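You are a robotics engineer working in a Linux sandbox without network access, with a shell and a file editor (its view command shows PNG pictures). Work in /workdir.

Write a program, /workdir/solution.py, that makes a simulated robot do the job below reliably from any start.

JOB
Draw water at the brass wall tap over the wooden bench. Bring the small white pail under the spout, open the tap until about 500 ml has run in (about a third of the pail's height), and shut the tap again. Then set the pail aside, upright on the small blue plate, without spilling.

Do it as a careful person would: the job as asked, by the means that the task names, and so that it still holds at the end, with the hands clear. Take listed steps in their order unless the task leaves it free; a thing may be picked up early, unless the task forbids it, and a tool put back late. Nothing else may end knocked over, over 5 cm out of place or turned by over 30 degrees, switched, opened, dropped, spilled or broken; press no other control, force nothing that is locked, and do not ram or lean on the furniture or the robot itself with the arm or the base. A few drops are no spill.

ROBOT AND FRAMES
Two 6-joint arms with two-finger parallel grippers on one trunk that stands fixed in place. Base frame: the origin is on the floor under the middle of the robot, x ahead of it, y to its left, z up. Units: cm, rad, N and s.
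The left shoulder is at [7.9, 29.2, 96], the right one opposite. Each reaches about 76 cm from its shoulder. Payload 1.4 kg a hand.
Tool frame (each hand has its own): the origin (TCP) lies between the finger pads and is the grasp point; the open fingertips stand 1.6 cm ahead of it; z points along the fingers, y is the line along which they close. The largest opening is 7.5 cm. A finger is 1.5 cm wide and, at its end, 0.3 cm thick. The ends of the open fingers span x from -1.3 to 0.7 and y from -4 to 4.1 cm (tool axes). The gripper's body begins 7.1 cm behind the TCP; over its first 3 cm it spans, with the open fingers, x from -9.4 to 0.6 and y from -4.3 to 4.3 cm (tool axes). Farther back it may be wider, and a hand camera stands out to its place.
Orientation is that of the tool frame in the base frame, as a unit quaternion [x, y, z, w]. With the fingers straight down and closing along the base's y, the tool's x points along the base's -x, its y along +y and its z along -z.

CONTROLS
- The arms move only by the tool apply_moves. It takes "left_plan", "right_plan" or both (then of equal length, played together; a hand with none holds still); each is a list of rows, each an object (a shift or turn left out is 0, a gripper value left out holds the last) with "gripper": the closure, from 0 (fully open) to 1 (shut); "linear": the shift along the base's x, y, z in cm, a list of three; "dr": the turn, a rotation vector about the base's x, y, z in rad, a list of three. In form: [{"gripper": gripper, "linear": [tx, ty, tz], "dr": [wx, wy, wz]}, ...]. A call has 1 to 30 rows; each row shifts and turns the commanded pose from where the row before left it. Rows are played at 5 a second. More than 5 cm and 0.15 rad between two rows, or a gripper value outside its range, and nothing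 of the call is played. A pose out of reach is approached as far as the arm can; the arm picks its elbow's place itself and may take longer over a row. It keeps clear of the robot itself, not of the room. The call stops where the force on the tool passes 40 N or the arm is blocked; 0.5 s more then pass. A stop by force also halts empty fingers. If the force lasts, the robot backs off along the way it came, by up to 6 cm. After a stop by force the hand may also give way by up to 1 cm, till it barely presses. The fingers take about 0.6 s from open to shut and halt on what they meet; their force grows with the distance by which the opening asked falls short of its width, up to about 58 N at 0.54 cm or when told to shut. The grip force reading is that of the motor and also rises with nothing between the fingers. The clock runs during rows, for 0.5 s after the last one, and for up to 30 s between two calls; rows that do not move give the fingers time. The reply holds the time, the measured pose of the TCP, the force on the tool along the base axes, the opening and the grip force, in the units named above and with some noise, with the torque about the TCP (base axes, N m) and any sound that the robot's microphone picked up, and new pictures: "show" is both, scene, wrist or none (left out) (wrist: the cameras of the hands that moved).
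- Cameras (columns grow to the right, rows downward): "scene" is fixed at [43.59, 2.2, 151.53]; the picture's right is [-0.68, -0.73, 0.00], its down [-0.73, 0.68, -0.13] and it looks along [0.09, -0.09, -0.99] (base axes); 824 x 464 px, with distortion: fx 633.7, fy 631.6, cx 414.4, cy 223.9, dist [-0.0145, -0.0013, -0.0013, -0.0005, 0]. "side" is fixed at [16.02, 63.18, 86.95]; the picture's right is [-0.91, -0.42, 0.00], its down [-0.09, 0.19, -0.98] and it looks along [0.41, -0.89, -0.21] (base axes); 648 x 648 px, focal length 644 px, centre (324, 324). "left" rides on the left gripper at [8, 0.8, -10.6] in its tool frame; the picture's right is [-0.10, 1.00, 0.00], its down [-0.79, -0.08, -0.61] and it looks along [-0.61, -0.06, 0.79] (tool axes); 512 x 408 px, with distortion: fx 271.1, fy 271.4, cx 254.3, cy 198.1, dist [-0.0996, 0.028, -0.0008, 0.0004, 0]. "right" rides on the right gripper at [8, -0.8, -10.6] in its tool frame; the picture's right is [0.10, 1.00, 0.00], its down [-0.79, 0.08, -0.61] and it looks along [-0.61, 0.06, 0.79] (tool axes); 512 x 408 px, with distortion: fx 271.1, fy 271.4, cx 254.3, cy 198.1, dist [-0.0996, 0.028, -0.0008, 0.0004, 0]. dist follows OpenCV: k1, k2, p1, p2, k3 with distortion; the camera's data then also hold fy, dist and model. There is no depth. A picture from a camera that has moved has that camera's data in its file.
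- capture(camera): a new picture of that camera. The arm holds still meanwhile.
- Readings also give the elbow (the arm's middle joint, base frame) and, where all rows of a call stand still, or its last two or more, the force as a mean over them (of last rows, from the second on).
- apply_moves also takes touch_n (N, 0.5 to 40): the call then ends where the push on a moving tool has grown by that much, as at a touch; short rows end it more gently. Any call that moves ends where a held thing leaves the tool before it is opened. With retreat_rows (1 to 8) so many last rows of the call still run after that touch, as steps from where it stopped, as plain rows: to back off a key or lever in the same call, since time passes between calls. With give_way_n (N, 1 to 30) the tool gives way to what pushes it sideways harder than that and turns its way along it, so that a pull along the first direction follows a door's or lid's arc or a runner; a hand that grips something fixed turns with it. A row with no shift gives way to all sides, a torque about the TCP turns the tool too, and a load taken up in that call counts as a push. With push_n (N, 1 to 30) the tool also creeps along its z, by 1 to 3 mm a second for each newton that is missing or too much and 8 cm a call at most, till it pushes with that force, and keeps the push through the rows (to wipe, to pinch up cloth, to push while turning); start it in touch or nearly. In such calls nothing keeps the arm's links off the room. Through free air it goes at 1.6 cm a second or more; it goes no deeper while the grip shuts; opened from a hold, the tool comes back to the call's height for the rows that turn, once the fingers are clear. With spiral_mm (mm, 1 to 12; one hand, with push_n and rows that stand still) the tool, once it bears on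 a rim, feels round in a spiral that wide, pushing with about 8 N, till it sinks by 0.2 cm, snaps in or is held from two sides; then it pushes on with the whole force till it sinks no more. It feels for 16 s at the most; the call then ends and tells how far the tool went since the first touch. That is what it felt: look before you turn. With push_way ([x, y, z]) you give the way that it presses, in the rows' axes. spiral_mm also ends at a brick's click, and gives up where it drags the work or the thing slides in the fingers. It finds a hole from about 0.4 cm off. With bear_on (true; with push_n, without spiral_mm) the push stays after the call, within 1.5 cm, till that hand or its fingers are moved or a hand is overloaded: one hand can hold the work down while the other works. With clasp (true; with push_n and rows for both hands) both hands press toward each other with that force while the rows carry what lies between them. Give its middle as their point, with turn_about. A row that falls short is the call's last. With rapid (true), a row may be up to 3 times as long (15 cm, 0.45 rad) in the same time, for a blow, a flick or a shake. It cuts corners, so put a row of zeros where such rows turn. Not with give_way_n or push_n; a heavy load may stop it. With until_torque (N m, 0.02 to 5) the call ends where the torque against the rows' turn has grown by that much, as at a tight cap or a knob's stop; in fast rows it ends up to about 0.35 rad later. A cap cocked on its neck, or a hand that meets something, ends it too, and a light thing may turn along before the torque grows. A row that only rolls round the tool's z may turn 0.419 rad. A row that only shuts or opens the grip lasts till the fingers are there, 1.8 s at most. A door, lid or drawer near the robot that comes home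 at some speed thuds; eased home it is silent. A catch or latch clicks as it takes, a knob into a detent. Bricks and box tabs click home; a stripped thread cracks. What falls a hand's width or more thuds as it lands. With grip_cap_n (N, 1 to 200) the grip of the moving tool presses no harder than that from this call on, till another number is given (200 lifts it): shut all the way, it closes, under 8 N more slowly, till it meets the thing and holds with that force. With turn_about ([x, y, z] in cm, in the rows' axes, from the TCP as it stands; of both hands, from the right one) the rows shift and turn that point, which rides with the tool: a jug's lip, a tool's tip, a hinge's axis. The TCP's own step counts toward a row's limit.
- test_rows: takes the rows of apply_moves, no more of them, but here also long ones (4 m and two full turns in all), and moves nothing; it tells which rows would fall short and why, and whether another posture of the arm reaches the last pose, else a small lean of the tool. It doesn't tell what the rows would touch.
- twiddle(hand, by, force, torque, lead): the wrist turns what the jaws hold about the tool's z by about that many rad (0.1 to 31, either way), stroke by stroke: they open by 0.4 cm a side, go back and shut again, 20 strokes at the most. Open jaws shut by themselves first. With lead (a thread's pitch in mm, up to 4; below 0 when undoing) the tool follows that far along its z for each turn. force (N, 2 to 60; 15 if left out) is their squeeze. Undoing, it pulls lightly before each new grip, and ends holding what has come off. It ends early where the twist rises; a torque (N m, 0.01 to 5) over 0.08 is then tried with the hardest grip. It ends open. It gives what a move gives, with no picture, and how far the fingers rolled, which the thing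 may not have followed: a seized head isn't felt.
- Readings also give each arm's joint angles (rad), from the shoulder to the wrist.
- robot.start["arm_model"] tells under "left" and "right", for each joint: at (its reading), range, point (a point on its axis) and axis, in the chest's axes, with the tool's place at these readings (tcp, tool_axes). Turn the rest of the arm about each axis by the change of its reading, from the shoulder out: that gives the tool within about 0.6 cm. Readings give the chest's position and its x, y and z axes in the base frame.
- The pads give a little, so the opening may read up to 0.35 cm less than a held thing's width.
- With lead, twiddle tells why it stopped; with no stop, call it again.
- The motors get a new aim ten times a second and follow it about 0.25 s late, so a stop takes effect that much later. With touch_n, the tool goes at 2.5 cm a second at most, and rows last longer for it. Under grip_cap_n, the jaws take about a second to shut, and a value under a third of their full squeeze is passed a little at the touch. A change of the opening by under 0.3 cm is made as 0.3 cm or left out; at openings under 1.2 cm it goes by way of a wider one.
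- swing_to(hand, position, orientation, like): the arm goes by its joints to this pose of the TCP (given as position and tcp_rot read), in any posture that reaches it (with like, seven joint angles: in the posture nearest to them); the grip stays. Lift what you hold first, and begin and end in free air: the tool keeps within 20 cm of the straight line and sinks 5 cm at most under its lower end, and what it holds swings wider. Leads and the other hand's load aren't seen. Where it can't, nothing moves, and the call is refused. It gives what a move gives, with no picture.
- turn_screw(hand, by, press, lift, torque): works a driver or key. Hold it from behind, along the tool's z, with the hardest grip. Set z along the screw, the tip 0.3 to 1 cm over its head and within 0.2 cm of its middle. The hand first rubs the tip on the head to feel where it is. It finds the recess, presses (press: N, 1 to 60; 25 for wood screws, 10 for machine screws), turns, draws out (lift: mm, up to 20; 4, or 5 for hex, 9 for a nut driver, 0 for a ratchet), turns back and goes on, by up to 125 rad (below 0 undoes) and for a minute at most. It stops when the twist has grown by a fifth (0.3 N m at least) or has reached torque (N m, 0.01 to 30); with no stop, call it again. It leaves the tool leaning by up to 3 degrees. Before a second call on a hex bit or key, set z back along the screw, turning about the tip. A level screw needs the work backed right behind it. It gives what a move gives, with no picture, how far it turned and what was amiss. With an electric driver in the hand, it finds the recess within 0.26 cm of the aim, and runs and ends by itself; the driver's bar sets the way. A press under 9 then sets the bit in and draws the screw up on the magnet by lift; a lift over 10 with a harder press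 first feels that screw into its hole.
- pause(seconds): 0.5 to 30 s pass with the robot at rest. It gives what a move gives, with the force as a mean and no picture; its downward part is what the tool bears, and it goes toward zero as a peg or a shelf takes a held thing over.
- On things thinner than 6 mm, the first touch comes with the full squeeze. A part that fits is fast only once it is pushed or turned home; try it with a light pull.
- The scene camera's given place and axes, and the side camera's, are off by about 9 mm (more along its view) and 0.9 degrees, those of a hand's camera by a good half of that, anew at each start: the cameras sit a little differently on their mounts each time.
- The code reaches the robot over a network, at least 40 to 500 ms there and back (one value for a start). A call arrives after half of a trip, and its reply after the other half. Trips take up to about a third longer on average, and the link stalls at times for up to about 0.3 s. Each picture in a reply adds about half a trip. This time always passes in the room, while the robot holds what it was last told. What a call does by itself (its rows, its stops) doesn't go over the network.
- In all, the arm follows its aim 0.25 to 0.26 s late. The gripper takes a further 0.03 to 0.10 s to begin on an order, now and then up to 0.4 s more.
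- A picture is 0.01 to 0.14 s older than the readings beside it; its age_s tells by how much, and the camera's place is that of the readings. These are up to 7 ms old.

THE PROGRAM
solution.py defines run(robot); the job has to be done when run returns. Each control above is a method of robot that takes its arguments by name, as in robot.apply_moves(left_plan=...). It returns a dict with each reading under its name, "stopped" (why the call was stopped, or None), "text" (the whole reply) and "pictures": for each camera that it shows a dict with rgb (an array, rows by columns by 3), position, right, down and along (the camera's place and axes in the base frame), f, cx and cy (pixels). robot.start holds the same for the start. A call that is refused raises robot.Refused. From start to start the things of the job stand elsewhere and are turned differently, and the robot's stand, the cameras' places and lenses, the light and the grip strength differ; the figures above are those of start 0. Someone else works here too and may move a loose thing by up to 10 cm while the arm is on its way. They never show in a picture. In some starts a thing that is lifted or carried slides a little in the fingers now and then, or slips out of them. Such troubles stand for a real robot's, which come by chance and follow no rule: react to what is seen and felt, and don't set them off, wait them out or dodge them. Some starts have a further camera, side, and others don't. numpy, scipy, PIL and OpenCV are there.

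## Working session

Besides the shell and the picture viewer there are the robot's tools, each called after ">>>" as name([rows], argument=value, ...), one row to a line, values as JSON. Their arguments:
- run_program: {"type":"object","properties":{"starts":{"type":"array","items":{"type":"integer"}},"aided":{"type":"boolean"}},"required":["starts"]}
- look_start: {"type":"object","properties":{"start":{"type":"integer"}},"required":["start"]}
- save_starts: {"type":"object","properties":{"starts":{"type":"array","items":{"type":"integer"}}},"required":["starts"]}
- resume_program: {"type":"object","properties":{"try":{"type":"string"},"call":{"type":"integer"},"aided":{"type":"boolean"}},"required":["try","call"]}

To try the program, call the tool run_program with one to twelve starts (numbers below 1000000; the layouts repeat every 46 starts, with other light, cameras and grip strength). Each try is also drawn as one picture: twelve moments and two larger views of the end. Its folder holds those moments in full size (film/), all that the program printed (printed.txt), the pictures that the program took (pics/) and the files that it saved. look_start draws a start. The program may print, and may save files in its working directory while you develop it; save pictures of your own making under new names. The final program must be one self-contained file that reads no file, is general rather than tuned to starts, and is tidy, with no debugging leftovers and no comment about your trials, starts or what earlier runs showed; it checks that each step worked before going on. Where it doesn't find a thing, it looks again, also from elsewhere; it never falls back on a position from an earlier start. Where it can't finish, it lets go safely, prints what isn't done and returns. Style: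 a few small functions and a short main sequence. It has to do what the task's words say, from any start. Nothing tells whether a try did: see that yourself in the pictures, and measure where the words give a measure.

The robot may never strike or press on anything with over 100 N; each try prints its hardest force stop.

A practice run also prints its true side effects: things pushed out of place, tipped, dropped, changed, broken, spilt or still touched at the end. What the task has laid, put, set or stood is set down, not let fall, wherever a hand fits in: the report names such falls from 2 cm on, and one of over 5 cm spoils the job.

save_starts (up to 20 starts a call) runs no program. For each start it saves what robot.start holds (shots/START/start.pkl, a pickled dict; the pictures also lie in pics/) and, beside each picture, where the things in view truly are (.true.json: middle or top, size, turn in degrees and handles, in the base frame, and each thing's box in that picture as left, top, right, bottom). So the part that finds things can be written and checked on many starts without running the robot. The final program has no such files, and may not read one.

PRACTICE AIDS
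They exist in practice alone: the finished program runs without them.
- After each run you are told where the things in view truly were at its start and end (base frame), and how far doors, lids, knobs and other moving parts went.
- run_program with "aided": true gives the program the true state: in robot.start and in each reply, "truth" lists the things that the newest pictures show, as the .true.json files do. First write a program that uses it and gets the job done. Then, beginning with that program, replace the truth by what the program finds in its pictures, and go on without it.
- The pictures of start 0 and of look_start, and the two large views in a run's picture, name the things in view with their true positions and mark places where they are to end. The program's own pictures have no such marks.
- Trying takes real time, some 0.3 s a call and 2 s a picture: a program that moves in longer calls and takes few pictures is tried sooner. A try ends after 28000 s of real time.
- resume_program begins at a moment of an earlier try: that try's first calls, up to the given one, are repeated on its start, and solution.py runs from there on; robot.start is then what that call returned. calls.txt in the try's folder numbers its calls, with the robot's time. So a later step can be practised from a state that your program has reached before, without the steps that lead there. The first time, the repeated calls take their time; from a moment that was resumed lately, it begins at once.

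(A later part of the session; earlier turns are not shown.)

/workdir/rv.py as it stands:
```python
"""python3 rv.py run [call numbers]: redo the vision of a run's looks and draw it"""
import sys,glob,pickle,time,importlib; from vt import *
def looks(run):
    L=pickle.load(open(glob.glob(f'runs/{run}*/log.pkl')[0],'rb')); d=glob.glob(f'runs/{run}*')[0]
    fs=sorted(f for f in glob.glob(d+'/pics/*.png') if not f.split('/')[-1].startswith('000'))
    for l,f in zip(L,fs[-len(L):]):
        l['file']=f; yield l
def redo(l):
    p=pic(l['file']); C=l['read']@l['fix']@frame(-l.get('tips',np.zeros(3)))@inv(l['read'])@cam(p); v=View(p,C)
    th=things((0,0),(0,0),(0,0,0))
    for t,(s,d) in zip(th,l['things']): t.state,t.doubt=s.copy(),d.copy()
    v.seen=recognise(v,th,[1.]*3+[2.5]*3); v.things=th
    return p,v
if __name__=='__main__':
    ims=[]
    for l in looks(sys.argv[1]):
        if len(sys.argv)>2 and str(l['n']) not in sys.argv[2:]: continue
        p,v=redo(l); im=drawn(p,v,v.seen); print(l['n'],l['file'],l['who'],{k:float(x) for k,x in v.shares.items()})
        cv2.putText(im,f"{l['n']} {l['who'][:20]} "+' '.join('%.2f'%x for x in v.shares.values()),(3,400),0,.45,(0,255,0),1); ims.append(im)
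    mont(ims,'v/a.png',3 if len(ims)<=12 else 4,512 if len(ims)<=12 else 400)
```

```bash
cd /workdir && cut -c1-215 runs/011_start4/printed.txt | head -100; python3 rv.py 011_start4 >/dev/null
```

```text
   1 l t2.2 rest<survey to [30. 30. 88.] err [-0.02 -0.04 -0.19] [0.3 0.1 0. ] F [4.6, 0.4, 0.3] M [0.0, 0.07, -0.04] w 7.52 el 2.258
   2 r grip 7.5 -> 7.52 0.2
   3 r t5.4 watch<survey to [ 35.94 -16.58  87.71] err [-0.09  0.06 -0.06] [-0.   0.6 -0.4] F [1.4, 1.8, -0.8] M [-0.04, 0.05, -0.03] w 7.52 el 2.079
LOOK 4 right t6.3 survey<_run_code {'tap': 0.93, 'plate': 1.0, 'pail': 0.92} fix [ 0.23 -0.3   1.17] [ 0.17 -1.06 -1.86] tips None
        head 0.2 (true 0.0) anchor [ 0.03 -0.19] plate [58.16  7.51] true [58.5, 7.9, 46.2] pail [ 59.39 -21.    52.21] lean 0.4 true [58.1, -20.8, 52.0] 0
   5 l t10.8 rest<take<fetch to [30. 30. 88.] err [-0.12  0.02 -0.1 ] [0.2 0.1 0.1] F [-2.1, -1.6, -2.1] M [0.02, -0.07, 0.06] w 7.52 el 2.26
   6 r grip 6 -> 6.0 0.1
   7 r t15.5 take<fetch to [ 55.49 -23.93  64.04] err [0.08 0.12 0.45] [ 0.  -0.7  0.9] F [-2.7, 0.1, 4.1] M [0.01, 0.08, 0.02] w 6.0 el 1.625
LOOK 8 right t16.4 take<fetch {'tap': 0.53, 'plate': 0.13, 'pail': 0.73} fix [-0.2   0.27  0.94] [ 1.39 -1.56 -3.2 ] tips [-0.81 -0.45  0.07]
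        head -0.2 (true 0.0) anchor [ 0.03 -0.19] pail [ 58.03 -21.08  52.38] lean 0.4 true [58.1, -20.8, 52.0] 0
   9 r t19.5 take<fetch to [ 56.38 -28.3   61.99] err [0.45 0.01 0.29] [ 0.1 -0.4 -0.7] F [0.7, 0.4, 2.2] M [-0.02, 0.12, -0.05] w 6.0 el 1.847
  10 r t21.8 take<fetch to [ 59.35 -27.62  55.51] err [-0.02 -0.31 -0.  ] [-0.1 -0.3 -0.3] F [-3.1, -0.7, 4.1] M [0.03, -0.04, 0.01] w 6.0 el 1.518
  11 r grip 0 -> 1.04 50.2
  12 r t24.4 carry<take<fetch to [ 59.7  -27.8   56.73] err [-0.71 -0.11 -1.11] [-0.5  0.8 -0.3] F [3.1, 0.4, -1.5] M [-0.13, 0.1, -0.02] w 1.04 el 1.538
  13 r t25.8 carry<take<fetch to [ 59.7  -27.8   56.73] err [-0.97  0.11 -1.07] [-0.2  2.1  0. ] F [2.9, -0.1, -5.2] M [-0.08, 0.0, -0.01] w 1.04 el 1.541
  14 r t27.1 carry<take<fetch to [ 59.7  -27.8   56.73] err [-0.27 -0.04 -0.17] [0.1 0.9 0.2] F [2.4, 0.7, -4.9] M [-0.07, 0.06, -0.02] w 1.04 el 1.541
    TEXT 15 None ["left hand out of reach, approached as far as the arm can: row 17 (row 17: the arm can't take that pose from this posture; short by 1.2 cm and 0.017 rad)"]
  15 l t31.2 watch<carry<take to [ 49.18 -12.33  79.82] err [-0.87  2.8   0.15] [0.5 1.3 2.4] F [-3.4, 2.1, 0.6] M [0.07, 0.04, 0.04] w 7.52 el 0.351
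    TEXT 16 None ['left hand out of reach, approached as far as the arm can: row 1 (row 1: the arm is stretched; short by 0.5 cm and 0.0 rad)']
  16 l t32.1 watch<carry<take to [ 49.18 -12.33  79.82] err [-1.75  3.38 -2.54] [2.9 3.7 2.4] F [3.9, -3.8, -4.8] M [0.1, 0.08, 0.07] w 7.52 el 0.3
    TEXT 17 None ['left hand out of reach, approached as far as the arm can: row 1 (row 1: the arm is stretched; short by 0.5 cm and 0.0 rad)']
  17 l t33.0 watch<carry<take to [ 49.18 -12.33  79.82] err [0.24 1.38 2.54] [-2.8 -2.3  1.9] F [-1.5, 0.4, 3.1] M [-0.04, -0.08, 0.04] w 7.52 el 0.265
    TEXT 18 None ['left hand out of reach, approached as far as the arm can: row 1 (row 1: the arm is stretched; short by 0.6 cm and 0.017 rad)']
  18 l t34.0 watch<carry<take to [ 49.18 -12.33  79.82] err [-0.33  1.8   1.05] [-1.2 -0.7  1.8] F [-1.6, 1.2, 0.3] M [-0.06, -0.07, 0.05] w 7.52 el 0.286
LOOK 19 left t34.9 carry<take<fetch {'tap': 0.17, 'plate': 0.0, 'pail': 0.68} fix [ 0.39 -0.36  0.94] [-2.07 -1.54  0.27] tips None
        pail [ 56.82 -19.95  52.53] lean 4.9 true [57.7, -21.2, 53.2] 2
  20 r t41.0 carry<set_down<fetch to [ 50.49 -13.02  58.28] err [ 0.46 -0.54  0.31] [ 1.  -0.  -0.5] F [1.8, -0.1, -3.1] M [-0.09, 0.02, -0.04] w 0.76 el 1.864
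  21 r t42.3 carry<set_down<fetch to [ 50.49 -13.02  58.28] err [0.21 0.21 0.34] [ 0.6 -0.4  0.8] F [0.8, 0.3, -2.8] M [-0.02, 0.03, 0.04] w 0.76 el 1.866
  22 l t44.6 watch<carry<set_down to [36.28  0.21 78.99] err [-0.84  0.39 -1.31] [ 1.1  1.7 -0. ] F [1.4, -0.8, -3.6] M [-0.09, -0.04, 0.01] w 7.52 el 1.759
  23 l t45.9 watch<carry<set_down to [36.28  0.21 78.99] err [-0.49  0.31 -0.18] [ 1.2  0.9 -0.2] F [-2.4, 2.0, -2.2] M [-0.05, 0.0, -0.05] w 7.52 el 1.749
LOOK 24 left t46.8 carry<set_down<fetch {'tap': 0.87, 'plate': 0.43, 'pail': 0.57} fix [-0.33 -0.95  1.37] [-2.98 -4.13  0.35] tips None
        head -0.4 (true 0.0) anchor [ 0.03 -0.19] pail [46.48 -7.91 53.91] lean 1.8 true [46.4, -8.0, 53.4] 3
  25 r t49.5 carry<set_down<fetch to [ 48.39 -13.19  58.02] err [0.18 0.08 0.27] [-0.6 -0.3 -0.4] F [1.1, -0.4, -1.3] M [-0.06, 0.09, -0.08] w 0.76 el 1.944
  26 l t50.6 watch<carry<set_down to [37.05  0.74 78.32] err [ 0.42 -0.39  1.03] [-1.  -1.8  0.3] F [-3.6, 2.3, 1.6] M [-0.01, -0.07, 0.05] w 7.52 el 1.686
LOOK 27 left t51.6 carry<set_down<fetch {'tap': 0.87, 'plate': 0.39, 'pail': 0.66} fix [-0.48 -1.32  1.04] [-2.74 -4.98  0.79] tips None
        head -0.4 (true 0.0) anchor [ 0.03 -0.19] pail [45.02 -8.66 52.92] lean 3.1 true [44.2, -8.1, 53.2] 2
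  28 r t54.1 set_down<fetch to [ 47.93 -12.71  56.8 ] err [ 0.41 -0.    0.65] [-0.1 -1.5  0.1] F [-0.8, 0.3, 1.6] M [-0.09, -0.08, 0.01] w 0.76 el 1.913
  29 l t55.4 watch<set_down<fetch to [37.36  0.96 77.22] err [-0.17  0.12  0.05] [ 0.2  0.6 -0.3] F [-3.5, 1.9, 0.8] M [0.02, -0.01, 0.07] w 7.52 el 1.672
LOOK 30 left t56.3 set_down<fetch {'tap': 0.87, 'plate': 0.52, 'pail': 0.65} fix [-0.27 -1.13  0.98] [-3.06 -4.88  0.59] tips None
        head -0.3 (true 0.0) anchor [ 0.03 -0.19] plate [58.93  7.82] true [58.5, 7.9, 46.2] pail [44.93 -8.55 52.1 ] lean 2.4 true [43.9, -7.7, 52.6] 0
  31 r grip 4 -> 3.96 0.1
  32 r t60.6 let_go<set_down<fetch to [ 43.94 -16.36  64.35] err [-0.45  0.17 -0.52] [ 0.3  1.4 -0.1] F [0.3, 1.3, -3.9] M [-0.01, 0.07, -0.08] w 3.96 el 2.299
  33 r t63.9 rest<set_down<fetch to [ 29.8  -30.29  87.06] err [0.36 0.24 0.12] [-0.1 -0.6  0.8] F [1.6, 0.1, -1.4] M [0.03, -0.01, 0.07] w 3.96 el 2.253
  34 r t65.0 rest<take<fetch to [ 29.8  -30.29  87.06] err [ 0.23 -0.04  0.17] [-0.1 -0.3 -0. ] F [1.9, 0.7, -0.7] M [-0.01, -0.04, -0.01] w 3.96 el 2.253
  35 l grip 6 -> 6.0 0.1
  36 l t68.2 take<fetch to [43.67 -2.12 64.01] err [-0.24 -0.09 -0.02] [ 0.4  0.7 -0.9] F [-3.8, 2.4, 2.8] M [0.03, 0.08, -0.04] w 6.0 el 1.517
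LOOK 37 left t69.1 take<fetch {'tap': 0.79, 'plate': 0.27, 'pail': 0.83} fix [-0.73 -0.96  1.02] [-3.38 -5.7   0.65] tips [-0.04 -0.18  0.25]
        head -0.0 (true 0.0) anchor [ 0.03 -0.19] pail [43.96 -7.89 52.04] lean 0.7 true [43.7, -7.7, 52.0] 0
  38 l t72.7 take<fetch to [47.19  0.08 61.48] err [ 0.65 -0.28  0.14] [-0.5 -0.4  0.9] F [0.7, -1.3, 2.2] M [0.08, 0.11, 0.06] w 6.0 el 1.756
  39 l t75.0 take<fetch to [49.32 -2.22 55.04] err [0.07 0.47 0.02] [-0.4 -0.1  0.4] F [-2.1, 1.9, 3.7] M [-0.06, -0.05, 0.05] w 6.0 el 1.442
  40 l grip 0 -> 0.68 50.1
  41 l t77.8 carry<take<fetch to [49.43 -1.87 56.35] err [-0.56  0.36 -1.26] [ 1.   0.7 -0. ] F [2.2, -2.2, -6.6] M [-0.05, -0.11, 0.09] w 0.68 el 1.456
  42 l t79.1 carry<take<fetch to [49.43 -1.87 56.35] err [-0.64  0.36 -0.63] [ 1.   1.2 -0.2] F [-0.8, -0.4, -2.4] M [0.01, -0.11, 0.05] w 0.68 el 1.475
  43 l t80.5 carry<take<fetch to [49.43 -1.87 56.35] err [-0.34  0.15 -0.33] [ 0.5  0.6 -0.1] F [-0.4, 0.4, -2.6] M [0.01, -0.06, 0.0] w 0.68 el 1.471
  44 r t83.0 watch<carry<take to [ 34.53 -13.37  78.24] err [-0.31 -0.45  0.25] [ 0.2  0.1 -0.5] F [-3.6, -3.7, 1.8] M [-0.04, 0.06, 0.02] w 3.96 el 2.264
LOOK 45 right t83.9 carry<take<fetch {'tap': 0.65, 'plate': 0.34, 'pail': 0.76} fix [-0.31 -0.02  0.82] [ 0.18 -2.21 -3.27] tips None
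        head 0.1 (true 0.0) anchor [ 0.03 -0.19] pail [43.05 -7.41 53.9 ] lean 3.9 true [43.4, -6.4, 53.3] 3
  46 l t89.1 carry<fill to [55.56 11.4  58.49] err [-0.09 -0.72  0.32] [-0.2 -0.3 -0.8] F [0.8, -1.0, -4.0] M [0.08, 0.03, -0.02] w 0.36 el 1.585
  47 l t90.5 carry<fill to [55.56 11.4  58.49] err [0.22 0.13 0.31] [-0.3 -0.1  0.2] F [-0.3, -1.0, -1.7] M [0.1, 0.03, 0.03] w 0.36 el 1.585
  48 r t92.6 watch<carry<fill to [43.07 -1.61 81.32] err [0.44 0.12 0.27] [ 0.1 -0.8 -0.2] F [-3.8, -3.4, -0.2] M [0.02, -0.02, -0.02] w 3.96 el 1.47
LOOK 49 right t93.5 carry<fill {'tap': 0.84, 'plate': 0.21, 'pail': 0.68} fix [-0.11  0.76  0.84] [ 0.72 -0.95 -4.5 ] tips None
        head 0.3 (true 0.0) anchor [ 0.03 -0.19] pail [52.77  5.64 55.86] lean 7.1 true [52.6, 5.5, 55.4] 7
    TEXT 50 None ['left hand out of reach, approached as far as the arm can: row 17 (row 17: the arm is stretched; short by 0.9 cm and 0.017 rad)']
  50 l t98.2 carry<fill to [63.24  7.45 58.57] err [-5.88  3.39  0.39] [10.  22.5 -2.8] F [6.1, -1.2, -5.8] M [0.09, 0.12, -0.07] w 0.36 el 0.346
  51 l t102.1 carry<fill to [63.24  7.45 58.57] err [ 1.83 -0.96  2.16] [-1.1 -3.1  0.4] F [6.3, -2.3, -3.6] M [0.09, 0.1, -0.02] w 0.36 el 0.724
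  52 l t103.9 carry<fill to [63.24  7.45 58.57] err [ 0.3  -0.14  0.55] [-0.4 -1.   0.1] F [2.0, -0.4, -1.3] M [0.09, 0.03, 0.01] w 0.36 el 0.806
  53 l t105.2 carry<fill to [63.24  7.45 58.57] err [-0.18  0.02 -0.4 ] [0.2 0.4 0.1] F [-2.5, 0.5, 1.2] M [0.08, 0.04, 0.01] w 0.36 el 0.77
  54 r t106.9 watch<carry<fill to [51.91 -4.9  80.57] err [-0.2   0.32  0.09] [0.3 0.1 0.1] F [-7.6, -3.5, -0.3] M [0.02, -0.05, -0.05] w 3.96 el 1.091
LOOK 55 right t107.8 carry<fill {'tap': 0.61, 'plate': 0.37, 'pail': 0.66} fix [-0.49  1.32  1.07] [-0.24 -0.87 -5.09] tips None
        head 0.1 (true 0.0) anchor [ 0.03 -0.19] pail [60.42  1.04 55.29] lean 1.8 true [60.5, 1.0, 54.7] 1
    TEXT 56 None ["right hand out of reach, approached as far as the arm can: row 3 (row 3: the arm can't take that pose from this posture; short by 2.1 cm and 0.052 rad)"]
  56 r t109.9 watch<fill to [56.41 -2.56 78.38] err [-2.74 -1.34  0.79] [ 1.2 -3.  -0.6] F [-1.2, -0.4, 1.4] M [-0.03, 0.04, -0.05] w 3.96 el 0.297
    TEXT 57 None ["right hand out of reach, approached as far as the arm can: row 1 (row 1: the arm can't take that pose from this posture; short by 0.8 cm and 0.017 rad)"]
  57 r t110.8 watch<fill to [56.41 -2.56 78.38] err [-2.89 -1.4  -0.2 ] [ 1.  -2.3 -0.6] F [3.3, 1.7, -3.7] M [-0.06, 0.09, -0.01] w 3.96 el 0.298
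    TEXT 58 None ["right hand out of reach, approached as far as the arm can: row 1 (row 1: the arm can't take that pose from this posture; short by 0.7 cm and 0.017 rad)"]
  58 r t111.7 watch<fill to [56.41 -2.56 78.38] err [-2.8  -1.36 -0.18] [ 1.  -2.6 -0.6] F [2.5, 2.6, -3.0] M [-0.06, 0.05, -0.03] w 3.96 el 0.297
    TEXT 59 None ["right hand out of reach, approached as far as the arm can: row 1 (row 1: the arm can't take that pose from this posture; short by 0.8 cm and 0.017 rad)"]
  59 r t112.6 watch<fill to [56.41 -2.56 78.38] err [-2.8  -1.36 -0.18] [ 1.  -2.6 -0.6] F [3.0, 1.5, -2.1] M [-0.06, 0.03, -0.02] w 3.96 el 0.298
LOOK 60 right t113.5 fill {'tap': 0.49, 'plate': 0.56, 'pail': 0.6} fix [-0.59  1.06  0.52] [-0.41 -1.63 -4.74] tips None
        head -0.1 (true 0.0) anchor [ 0.03 -0.19] plate [58.67  7.9 ] true [58.5, 7.9, 46.2] pail [60.58  0.91 55.16] lean 2.5 true [60.5, 1.0, 54.7] 1
  61 r grip 4.5 -> 4.56 0.1
  62 r t119.0 draw<fill to [59.48 -1.02 76.36] err [ 0.2  -0.09  0.86] [ 0.1 -0.7  0.3] F [-5.4, -3.7, 1.7] M [-0.08, 0.07, 0.06] w 4.56 el 1.539
  63 r t120.1 draw<fill to [59.48 -1.02 76.36] err [0.22 0.08 0.3 ] [-0.1 -0.6  0.1] F [-3.2, -1.6, 2.6] M [-0.05, 0.07, 0.06] w 4.56 el 1.524
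LOOK 64 right t121.0 draw<fill {'tap': 0.65, 'plate': 0.0, 'pail': 0.04} fix [-0.92  0.13  0.48] [ 6.2  -4.27 -1.05] tips [-0.8  -0.44 -0.02]
        head -0.1 (true 0.0) anchor [ 0.03 -0.19] 
    TEXT 65 None ['right hand out of reach, approached as far as the arm can: row 3 (row 3: the arm would meet the other arm; short by 0.8 cm and 0.017 rad)']
  65 r t123.4 draw<fill to [62.94 -0.02 74.66] err [-0.66  0.22  0.86] [ 1.2 -1.5  0.6] F [-6.9, -6.0, 2.7] M [0.08, -0.12, 0.14] w 4.52 el 1.246
    TEXT 66 None ['right hand out of reach, approached as far as the arm can: row 1 (row 1: the arm would meet the other arm; short by 0.5 cm and 0.017 rad)']
  66 r t124.3 draw<fill to [62.94 -0.02 74.66] err [-0.66  0.21  0.87] [ 1.2 -1.5  0.6] F [-5.8, -3.9, 2.8] M [0.07, -0.1, 0.09] w 4.52 el 1.248
    TEXT 67 None ['right hand out of reach, approached as far as the arm can: row 1 (row 1: the arm would meet the other arm; short by 0.5 cm and 0.017 rad)']
  67 r t125.3 draw<fill to [62.94 -0.02 74.66] err [-0.63  0.18  0.81] [ 1.  -1.1  0.7] F [-11.7, -7.1, 4.4] M [0.18, -0.16, 0.18] w 4.52 el 1.237
    TEXT 68 None ['right hand out of reach, approached as far as the arm can: row 1 (row 1: the arm would meet the other arm; short by 0.5 cm and 0.017 rad)']
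  68 r t126.3 draw<fill to [62.94 -0.02 74.66] err [-0.63  0.22  0.83] [ 1.  -1.1  0.7] F [-5.8, -4.8, 3.2] M [0.12, -0.09, 0.11] w 4.52 el 1.237
LOOK 69 right t127.2 draw<fill {'tap': 0.61, 'plate': 0.0, 'pail': 0.05} fix [-0.7   0.46  0.8 ] [ 5.74 -3.68 -0.65] tips [-0.72 -0.47 -0.1 ]
        head -0.2 (true 0.0) anchor [ 0.03 -0.19] 
    TEXT 70 None ['right hand out of reach, approached as far as the arm can: row 1 (row 1: the arm would meet the other arm; short by 0.3 cm and 0.0 rad)']
  70 r t129.2 draw<fill to [66.35 -0.31 73.6 ] err [-4.03  0.5   1.88] [ 0.9 -0.2  1.3] F [-5.6, -2.8, 1.9] M [0.05, -0.07, 0.09] w 4.52 el 1.237
    TEXT 71 None ['right hand out of reach, approached as far as the arm can: row 2 (row 2: the arm would meet the other arm; short by 0.8 cm and 0.0 rad)']
  71 r t130.3 draw<fill to [66.35 -0.31 73.6 ] err [-3.9   0.44  1.79] [ 0.8 -0.2  1.1] F [-6.5, -4.3, 2.2] M [0.16, -0.13, 0.12] w 4.52 el 1.229
    TEXT 72 None ['right hand out of reach, approached as far as the arm can: row 2 (row 2: the arm would meet the other arm; short by 0.8 cm and 0.0 rad)']
```

View /workdir/v/a.png

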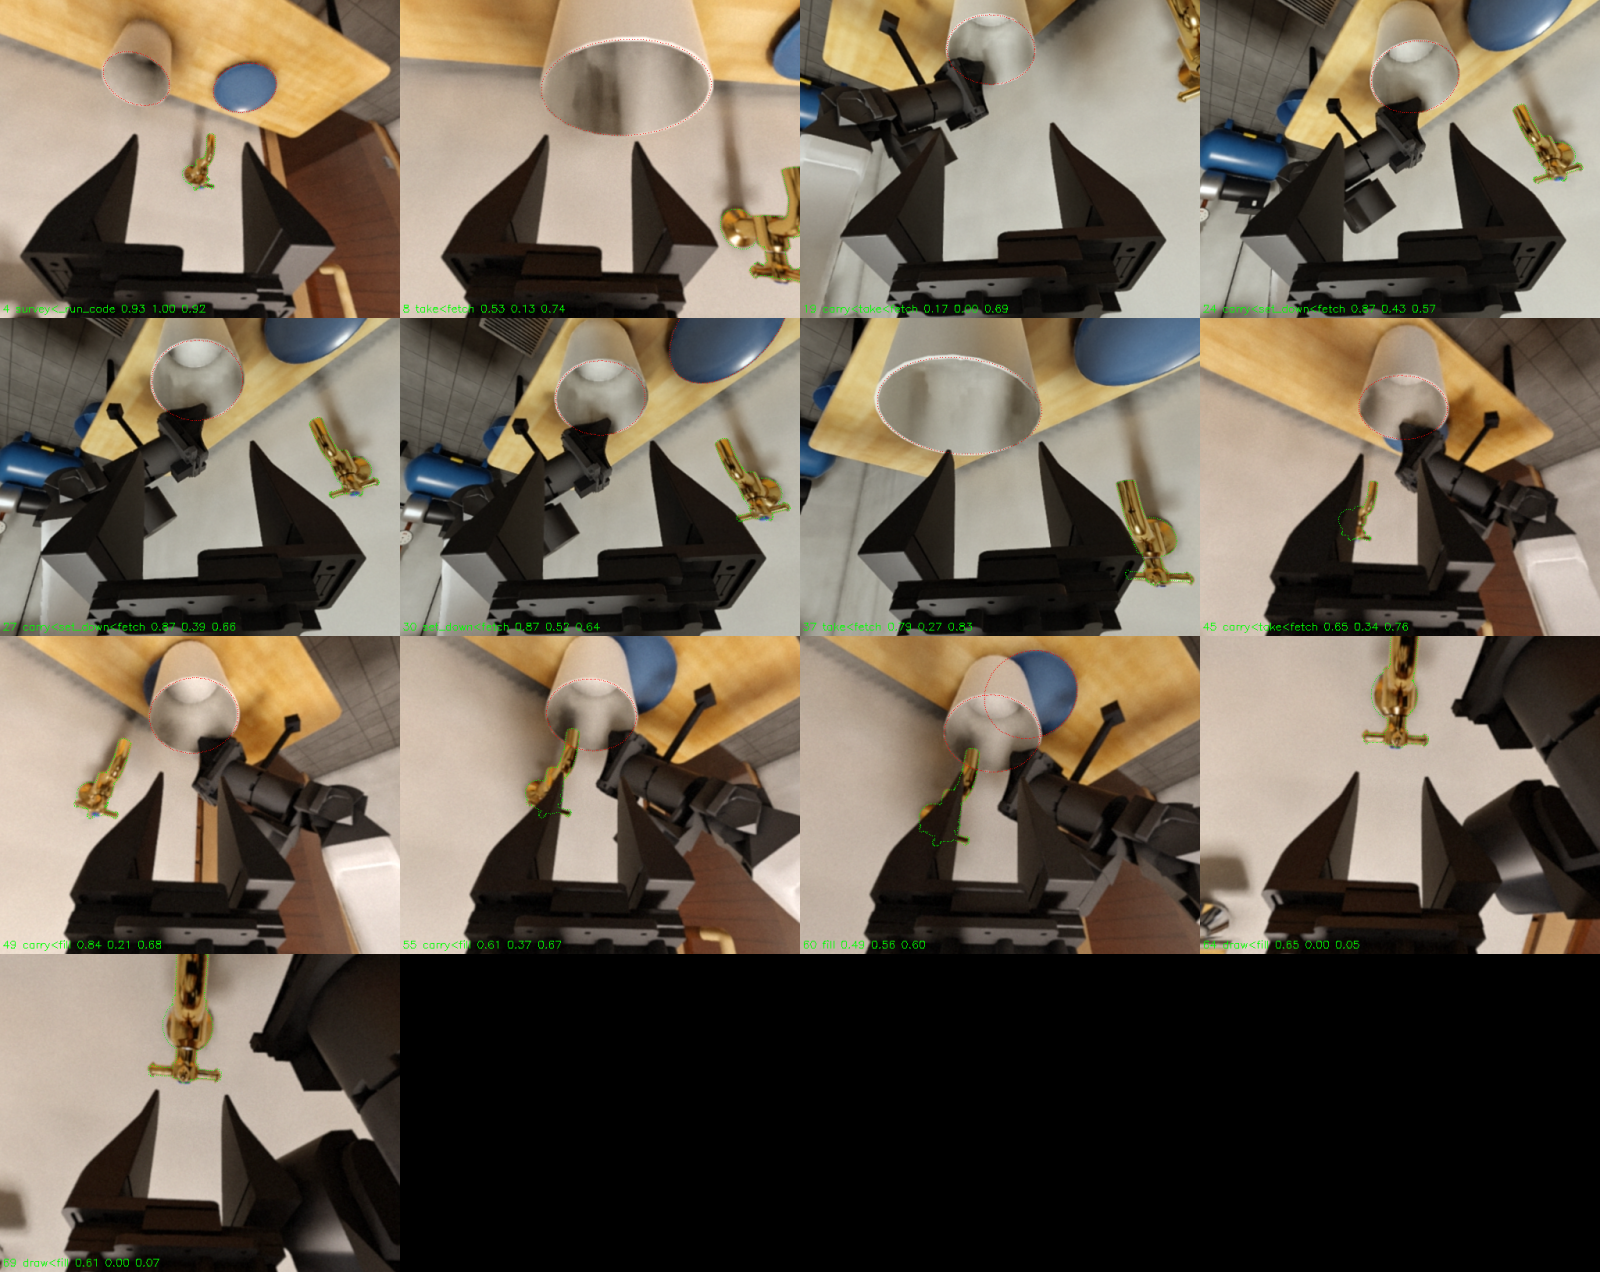

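```bash
cd /workdir && ls && cat p1.py
```

```text
Ds.pkl
L.pkl
dbg.py
exphead.py
geo.py
kin.py
lay.py
mech.py
mont.py
p1.py
p2.py
pics
runs
rv.py
shots
solution.py
start0
t.py
tapfit.py
v
vt.py
z1.py
"""Draw about 500 ml at the wall tap into the pail, and stand the pail on the plate.

The left hand carries the pail by its rim; the right hand works the tap and lends its camera.
Lengths are in cm, angles in degrees, poses are 4x4 matrices in the base frame.
"""
import cv2
import numpy as np
from numpy.linalg import inv, norm
from scipy.ndimage import map_coordinates
from scipy.optimize import least_squares
from scipy.spatial.transform import Rotation

BENCH_Z, WELL_Z, PLATE_Z, TAP_Z = 45.0, 45.7, 47.3, 74.2    # bench top, plate well and rim, tap cross
PAIL_HEIGHT, RIM_RADIUS, BASE_RADIUS, PLATE_RADIUS = 14.0, 6.85, 5.6, 8.9
SPOUT = np.array([-4.9, 0.0, -11.6])                         # outlet, from the middle of the tap's cross
EDGE, RIDGE = ((-1, 1.0), (1, -1.0)), ((-2, -0.5), (0, 1.0), (2, -0.5))   # (offset, weight) across a line


class Trouble(Exception):
    """A step did not work."""


def frame(shift=(0, 0, 0), turn=(0, 0, 0)):
    """The pose with this position and rotation vector."""
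    pose = np.eye(4)
    pose[:3, :3], pose[:3, 3] = Rotation.from_rotvec(np.radians(turn)).as_matrix(), shift
    return pose


def turn_of(pose):
    return np.degrees(Rotation.from_matrix(pose[:3, :3]).as_rotvec())


def cylinder(a, b, radius, turns=False):
    """Points round both ends of a cylinder; the fourth column marks parts that turn with their thing."""
    axis = np.subtract(b, a) + [0, 0, 1e-9]
    across = np.linalg.svd([axis])[2][1:]
    angles = np.linspace(0, 2 * np.pi, 64, endpoint=False)
    ring = radius * np.c_[np.cos(angles), np.sin(angles)] @ across
    return np.c_[np.r_[ring + a, ring + b], np.full(128, turns)]


def tap_parts():
    bend = [(0, 0, -5.1), (-2.8, 0, -5.1), (-4.2, 0, -5.95), (-4.9, 0, -8.1), SPOUT]
    rods = np.array([(1, 0, 0), (0, 1, 0), (-1, 0, 0), (0, -1, 0)])
    return ([cylinder(a, b, 1.03) for a, b in zip(bend, bend[1:])]
            + [cylinder((0, 0, -4.9), (5.6, 0, -4.9), 1.2), cylinder((5.6, 0, -4.9), (5.8, 0, -4.9), 2.9)]
            + [cylinder((0, 0, a), (0, 0, b), r) for a, b, r in ((-6.5, -2.85, 1.5), (-3, 0, 0.95), (-0.9, 0.5, 1.2))]
            + [cylinder(a * rod, b * rod, r, True) for rod in rods for a, b, r in ((0, 3.45, 0.4), (3, 3.25, 0.58))])


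# ---------------------------------------------------------------- seeing

class Thing:
    """A shape to look for: its state (position, rotation vector) and how far each of these six may be off."""

    def __init__(self, name, parts, profile, state, doubt):
        self.name, self.parts, self.profile = name, parts, profile
        self.state, self.doubt = np.array(state, float), np.array(doubt, float)

    @property
    def at(self):
        return self.state[:3]

    def place(self, points, state):
        turned = Rotation.from_rotvec(np.radians(state[3:])).apply(points[:, :3])
        return state[:3] + np.where(points[:, 3:] > 0.5, turned, points[:, :3])


class View:
    """A picture, freed of distortion, with a map for each thing of how much its pixels look like that thing."""

    def __init__(self, picture, camera):
        self.camera = camera
        self.focal, self.centre = np.array([picture["f"], picture["fy"]]), np.array([picture["cx"], picture["cy"]])
        lens = np.r_[np.c_[np.diag(self.focal), self.centre], [[0, 0, 1]]]
        rgb = cv2.undistort(picture["rgb"].astype(np.float32), lens, np.array(picture["dist"], float))
        rgb = cv2.GaussianBlur(rgb, (0, 0), 0.7) + 20
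        rgb /= np.median(rgb[rgb[..., 2] >= np.percentile(rgb[..., 2], 85)], axis=0)
        log = np.log(rgb)
        self.light, warmth = log.mean(2), log[..., :2].mean(2) - log[..., 2]
        ridge = cv2.morphologyEx(rgb[..., 2], cv2.MORPH_TOPHAT, np.ones((9, 9)))
        brass = np.clip((warmth + 0.25 * np.minimum(self.light, 0)) / 0.4, 0, 1)
        self.cues = {"tap": np.where(self.light < -0.6, cv2.morphologyEx(brass, cv2.MORPH_CLOSE, np.ones((15, 15))), brass),
                     "plate": np.clip(0.5 - warmth / 0.6, 0, 1) * (cv2.erode(warmth, np.ones((9, 9))) < -0.15),
                     "pail": np.tanh(ridge / 0.12) * (self.light > -0.6),
                     "water": -self.light - warmth}

    def pixels(self, points, camera=None):
        camera = self.camera if camera is None else camera
        local = (points - camera[:3, 3]) @ camera[:3, :3]
        return local[..., :2] / np.maximum(local[..., 2:], 1) * self.focal + self.centre

    def response(self, name, profile, pixels, normals, width):
        """How well lines through these pixels, lying across these normals, match a profile."""
        cue = cv2.GaussianBlur(self.cues[name], (0, 0), width / 2)
        return sum(weight * map_coordinates(cue, np.moveaxis(pixels + offset * width * normals, -1, 0)[::-1],
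                                            order=1, mode="nearest") for offset, weight in profile)

    def outline(self, thing, state):
        """Points along a thing's silhouette, in its own frame, and their outward normals in the picture."""
        covered, points, normals = np.zeros(self.light.shape, np.float32), [], []
        for part in thing.parts:
            pixels = self.pixels(thing.place(part, state))
            hull = cv2.convexHull(pixels.astype(np.float32), returnPoints=False)[:, 0]
            cv2.fillConvexPoly(covered, pixels[hull].round().astype(np.int32), 1)
            hull = np.r_[hull, hull[0]]
            sides = np.diff(pixels[hull], axis=0)
            length = np.r_[0, np.cumsum(norm(sides, axis=1))]
            along = np.arange(0.1, length[-1], max(2.5, length[-1] / 150))
            points.append(np.transpose([np.interp(along, length, column) for column in part[hull].T]))
            sides = sides[np.searchsorted(length, along) - 1]
            normals.append(sides[:, ::-1] * [1, -1] / norm(sides, axis=1)[:, None])
        points, normals = np.vstack(points), np.vstack(normals)
        beside = self.pixels(thing.place(points, state)) + 2 * normals
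        free = map_coordinates(covered, beside.T[::-1], order=0) == 0
        return points[free], normals[free]

    def search(self, thing):
        """The state, on a grid round the expected one, at which a thing's outline matches best."""
        points, normals = self.outline(thing, thing.state)
        some = slice(None, None, max(1, len(points) // 60))
        distance = norm(thing.at - self.camera[:3, 3])
        step = max(0.5, distance / 70)
        shifts = np.stack(np.meshgrid(*[np.linspace(-reach, reach, int(2 * reach / step) | 1)
                                        for reach in thing.doubt[:3] + 3.5]), -1).reshape(-1, 1, 3)
        pixels = self.pixels(thing.place(points[some], thing.state) + shifts)
        score = self.response(thing.name, thing.profile, pixels, normals[some], 250 * step / distance).sum(1)
        return thing.state + np.r_[shifts[score.argmax(), 0], 0, 0, 0]

    def trace(self, thing, state, camera, reach):
        """Outline points whose line is found within reach pixels, and their share of the whole outline."""
        points, normals = self.outline(thing, state)
        pixels, offsets = self.pixels(thing.place(points, state), camera), np.arange(-reach, reach + 0.1, 0.2)
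        tried = pixels[:, None] + offsets[:, None] * normals[:, None]
        response = self.response(thing.name, thing.profile, tried, normals[:, None], 1.4)
        best = response.argmax(1)
        found = (response.max(1) > 0.15) & (best > 0) & (best < len(offsets) - 1)
        return (points[found], normals[found], tried[found, best[found]]), found.mean()


def fit(view, camera, things, states, doubt):
    """Adjust the camera's pose and the things' states till the outlines lie on the picture's lines."""
    expected = np.r_[np.zeros(6), np.ravel([thing.state for thing in things])]
    doubt = np.r_[doubt, np.ravel([thing.doubt for thing in things])]
    values = np.ravel(states)

    def misfit(values, traces, slack):
        offset, *states = values.reshape(-1, 6)
        moved = camera @ frame(offset[:3], offset[3:])
        gaps = [((view.pixels(thing.place(points, state), moved) - pixels) * normals).sum(1)
                for thing, state, (points, normals, pixels) in zip(things, states, traces)]
        return np.r_[slack * np.arctan(np.concatenate(gaps) / slack) / 1.5, (values - expected) / doubt]

    for reach in (11, 8, 5, 3, 2, 2):
        offset, *states = values.reshape(-1, 6)
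        view.camera = camera @ frame(offset[:3], offset[3:])
        traces, shares = zip(*[view.trace(thing, state, view.camera, reach) for thing, state in zip(things, states)])
        values = least_squares(misfit, values, args=(traces, reach / 2), x_scale="jac", max_nfev=8).x
    view.traces = traces
    return values.reshape(-1, 6), shares[-1]


def recognise(view, things, doubt):
    """Find those things that the picture shows, and update their states and the view's camera."""
    camera, seen, states = view.camera, [], np.zeros((1, 6))
    view.shares = {}
    for thing in things:
        trial, share = fit(view, camera, seen + [thing], np.r_[states, [view.search(thing)]], doubt)
        view.shares[thing.name] = round(share, 2)
        if share > 0.45:
            seen, states = seen + [thing], trial
        view.camera = camera @ frame(states[0, :3], states[0, 3:])
    for thing, state in zip(seen, states[1:]):
        thing.state = state
    return seen
```

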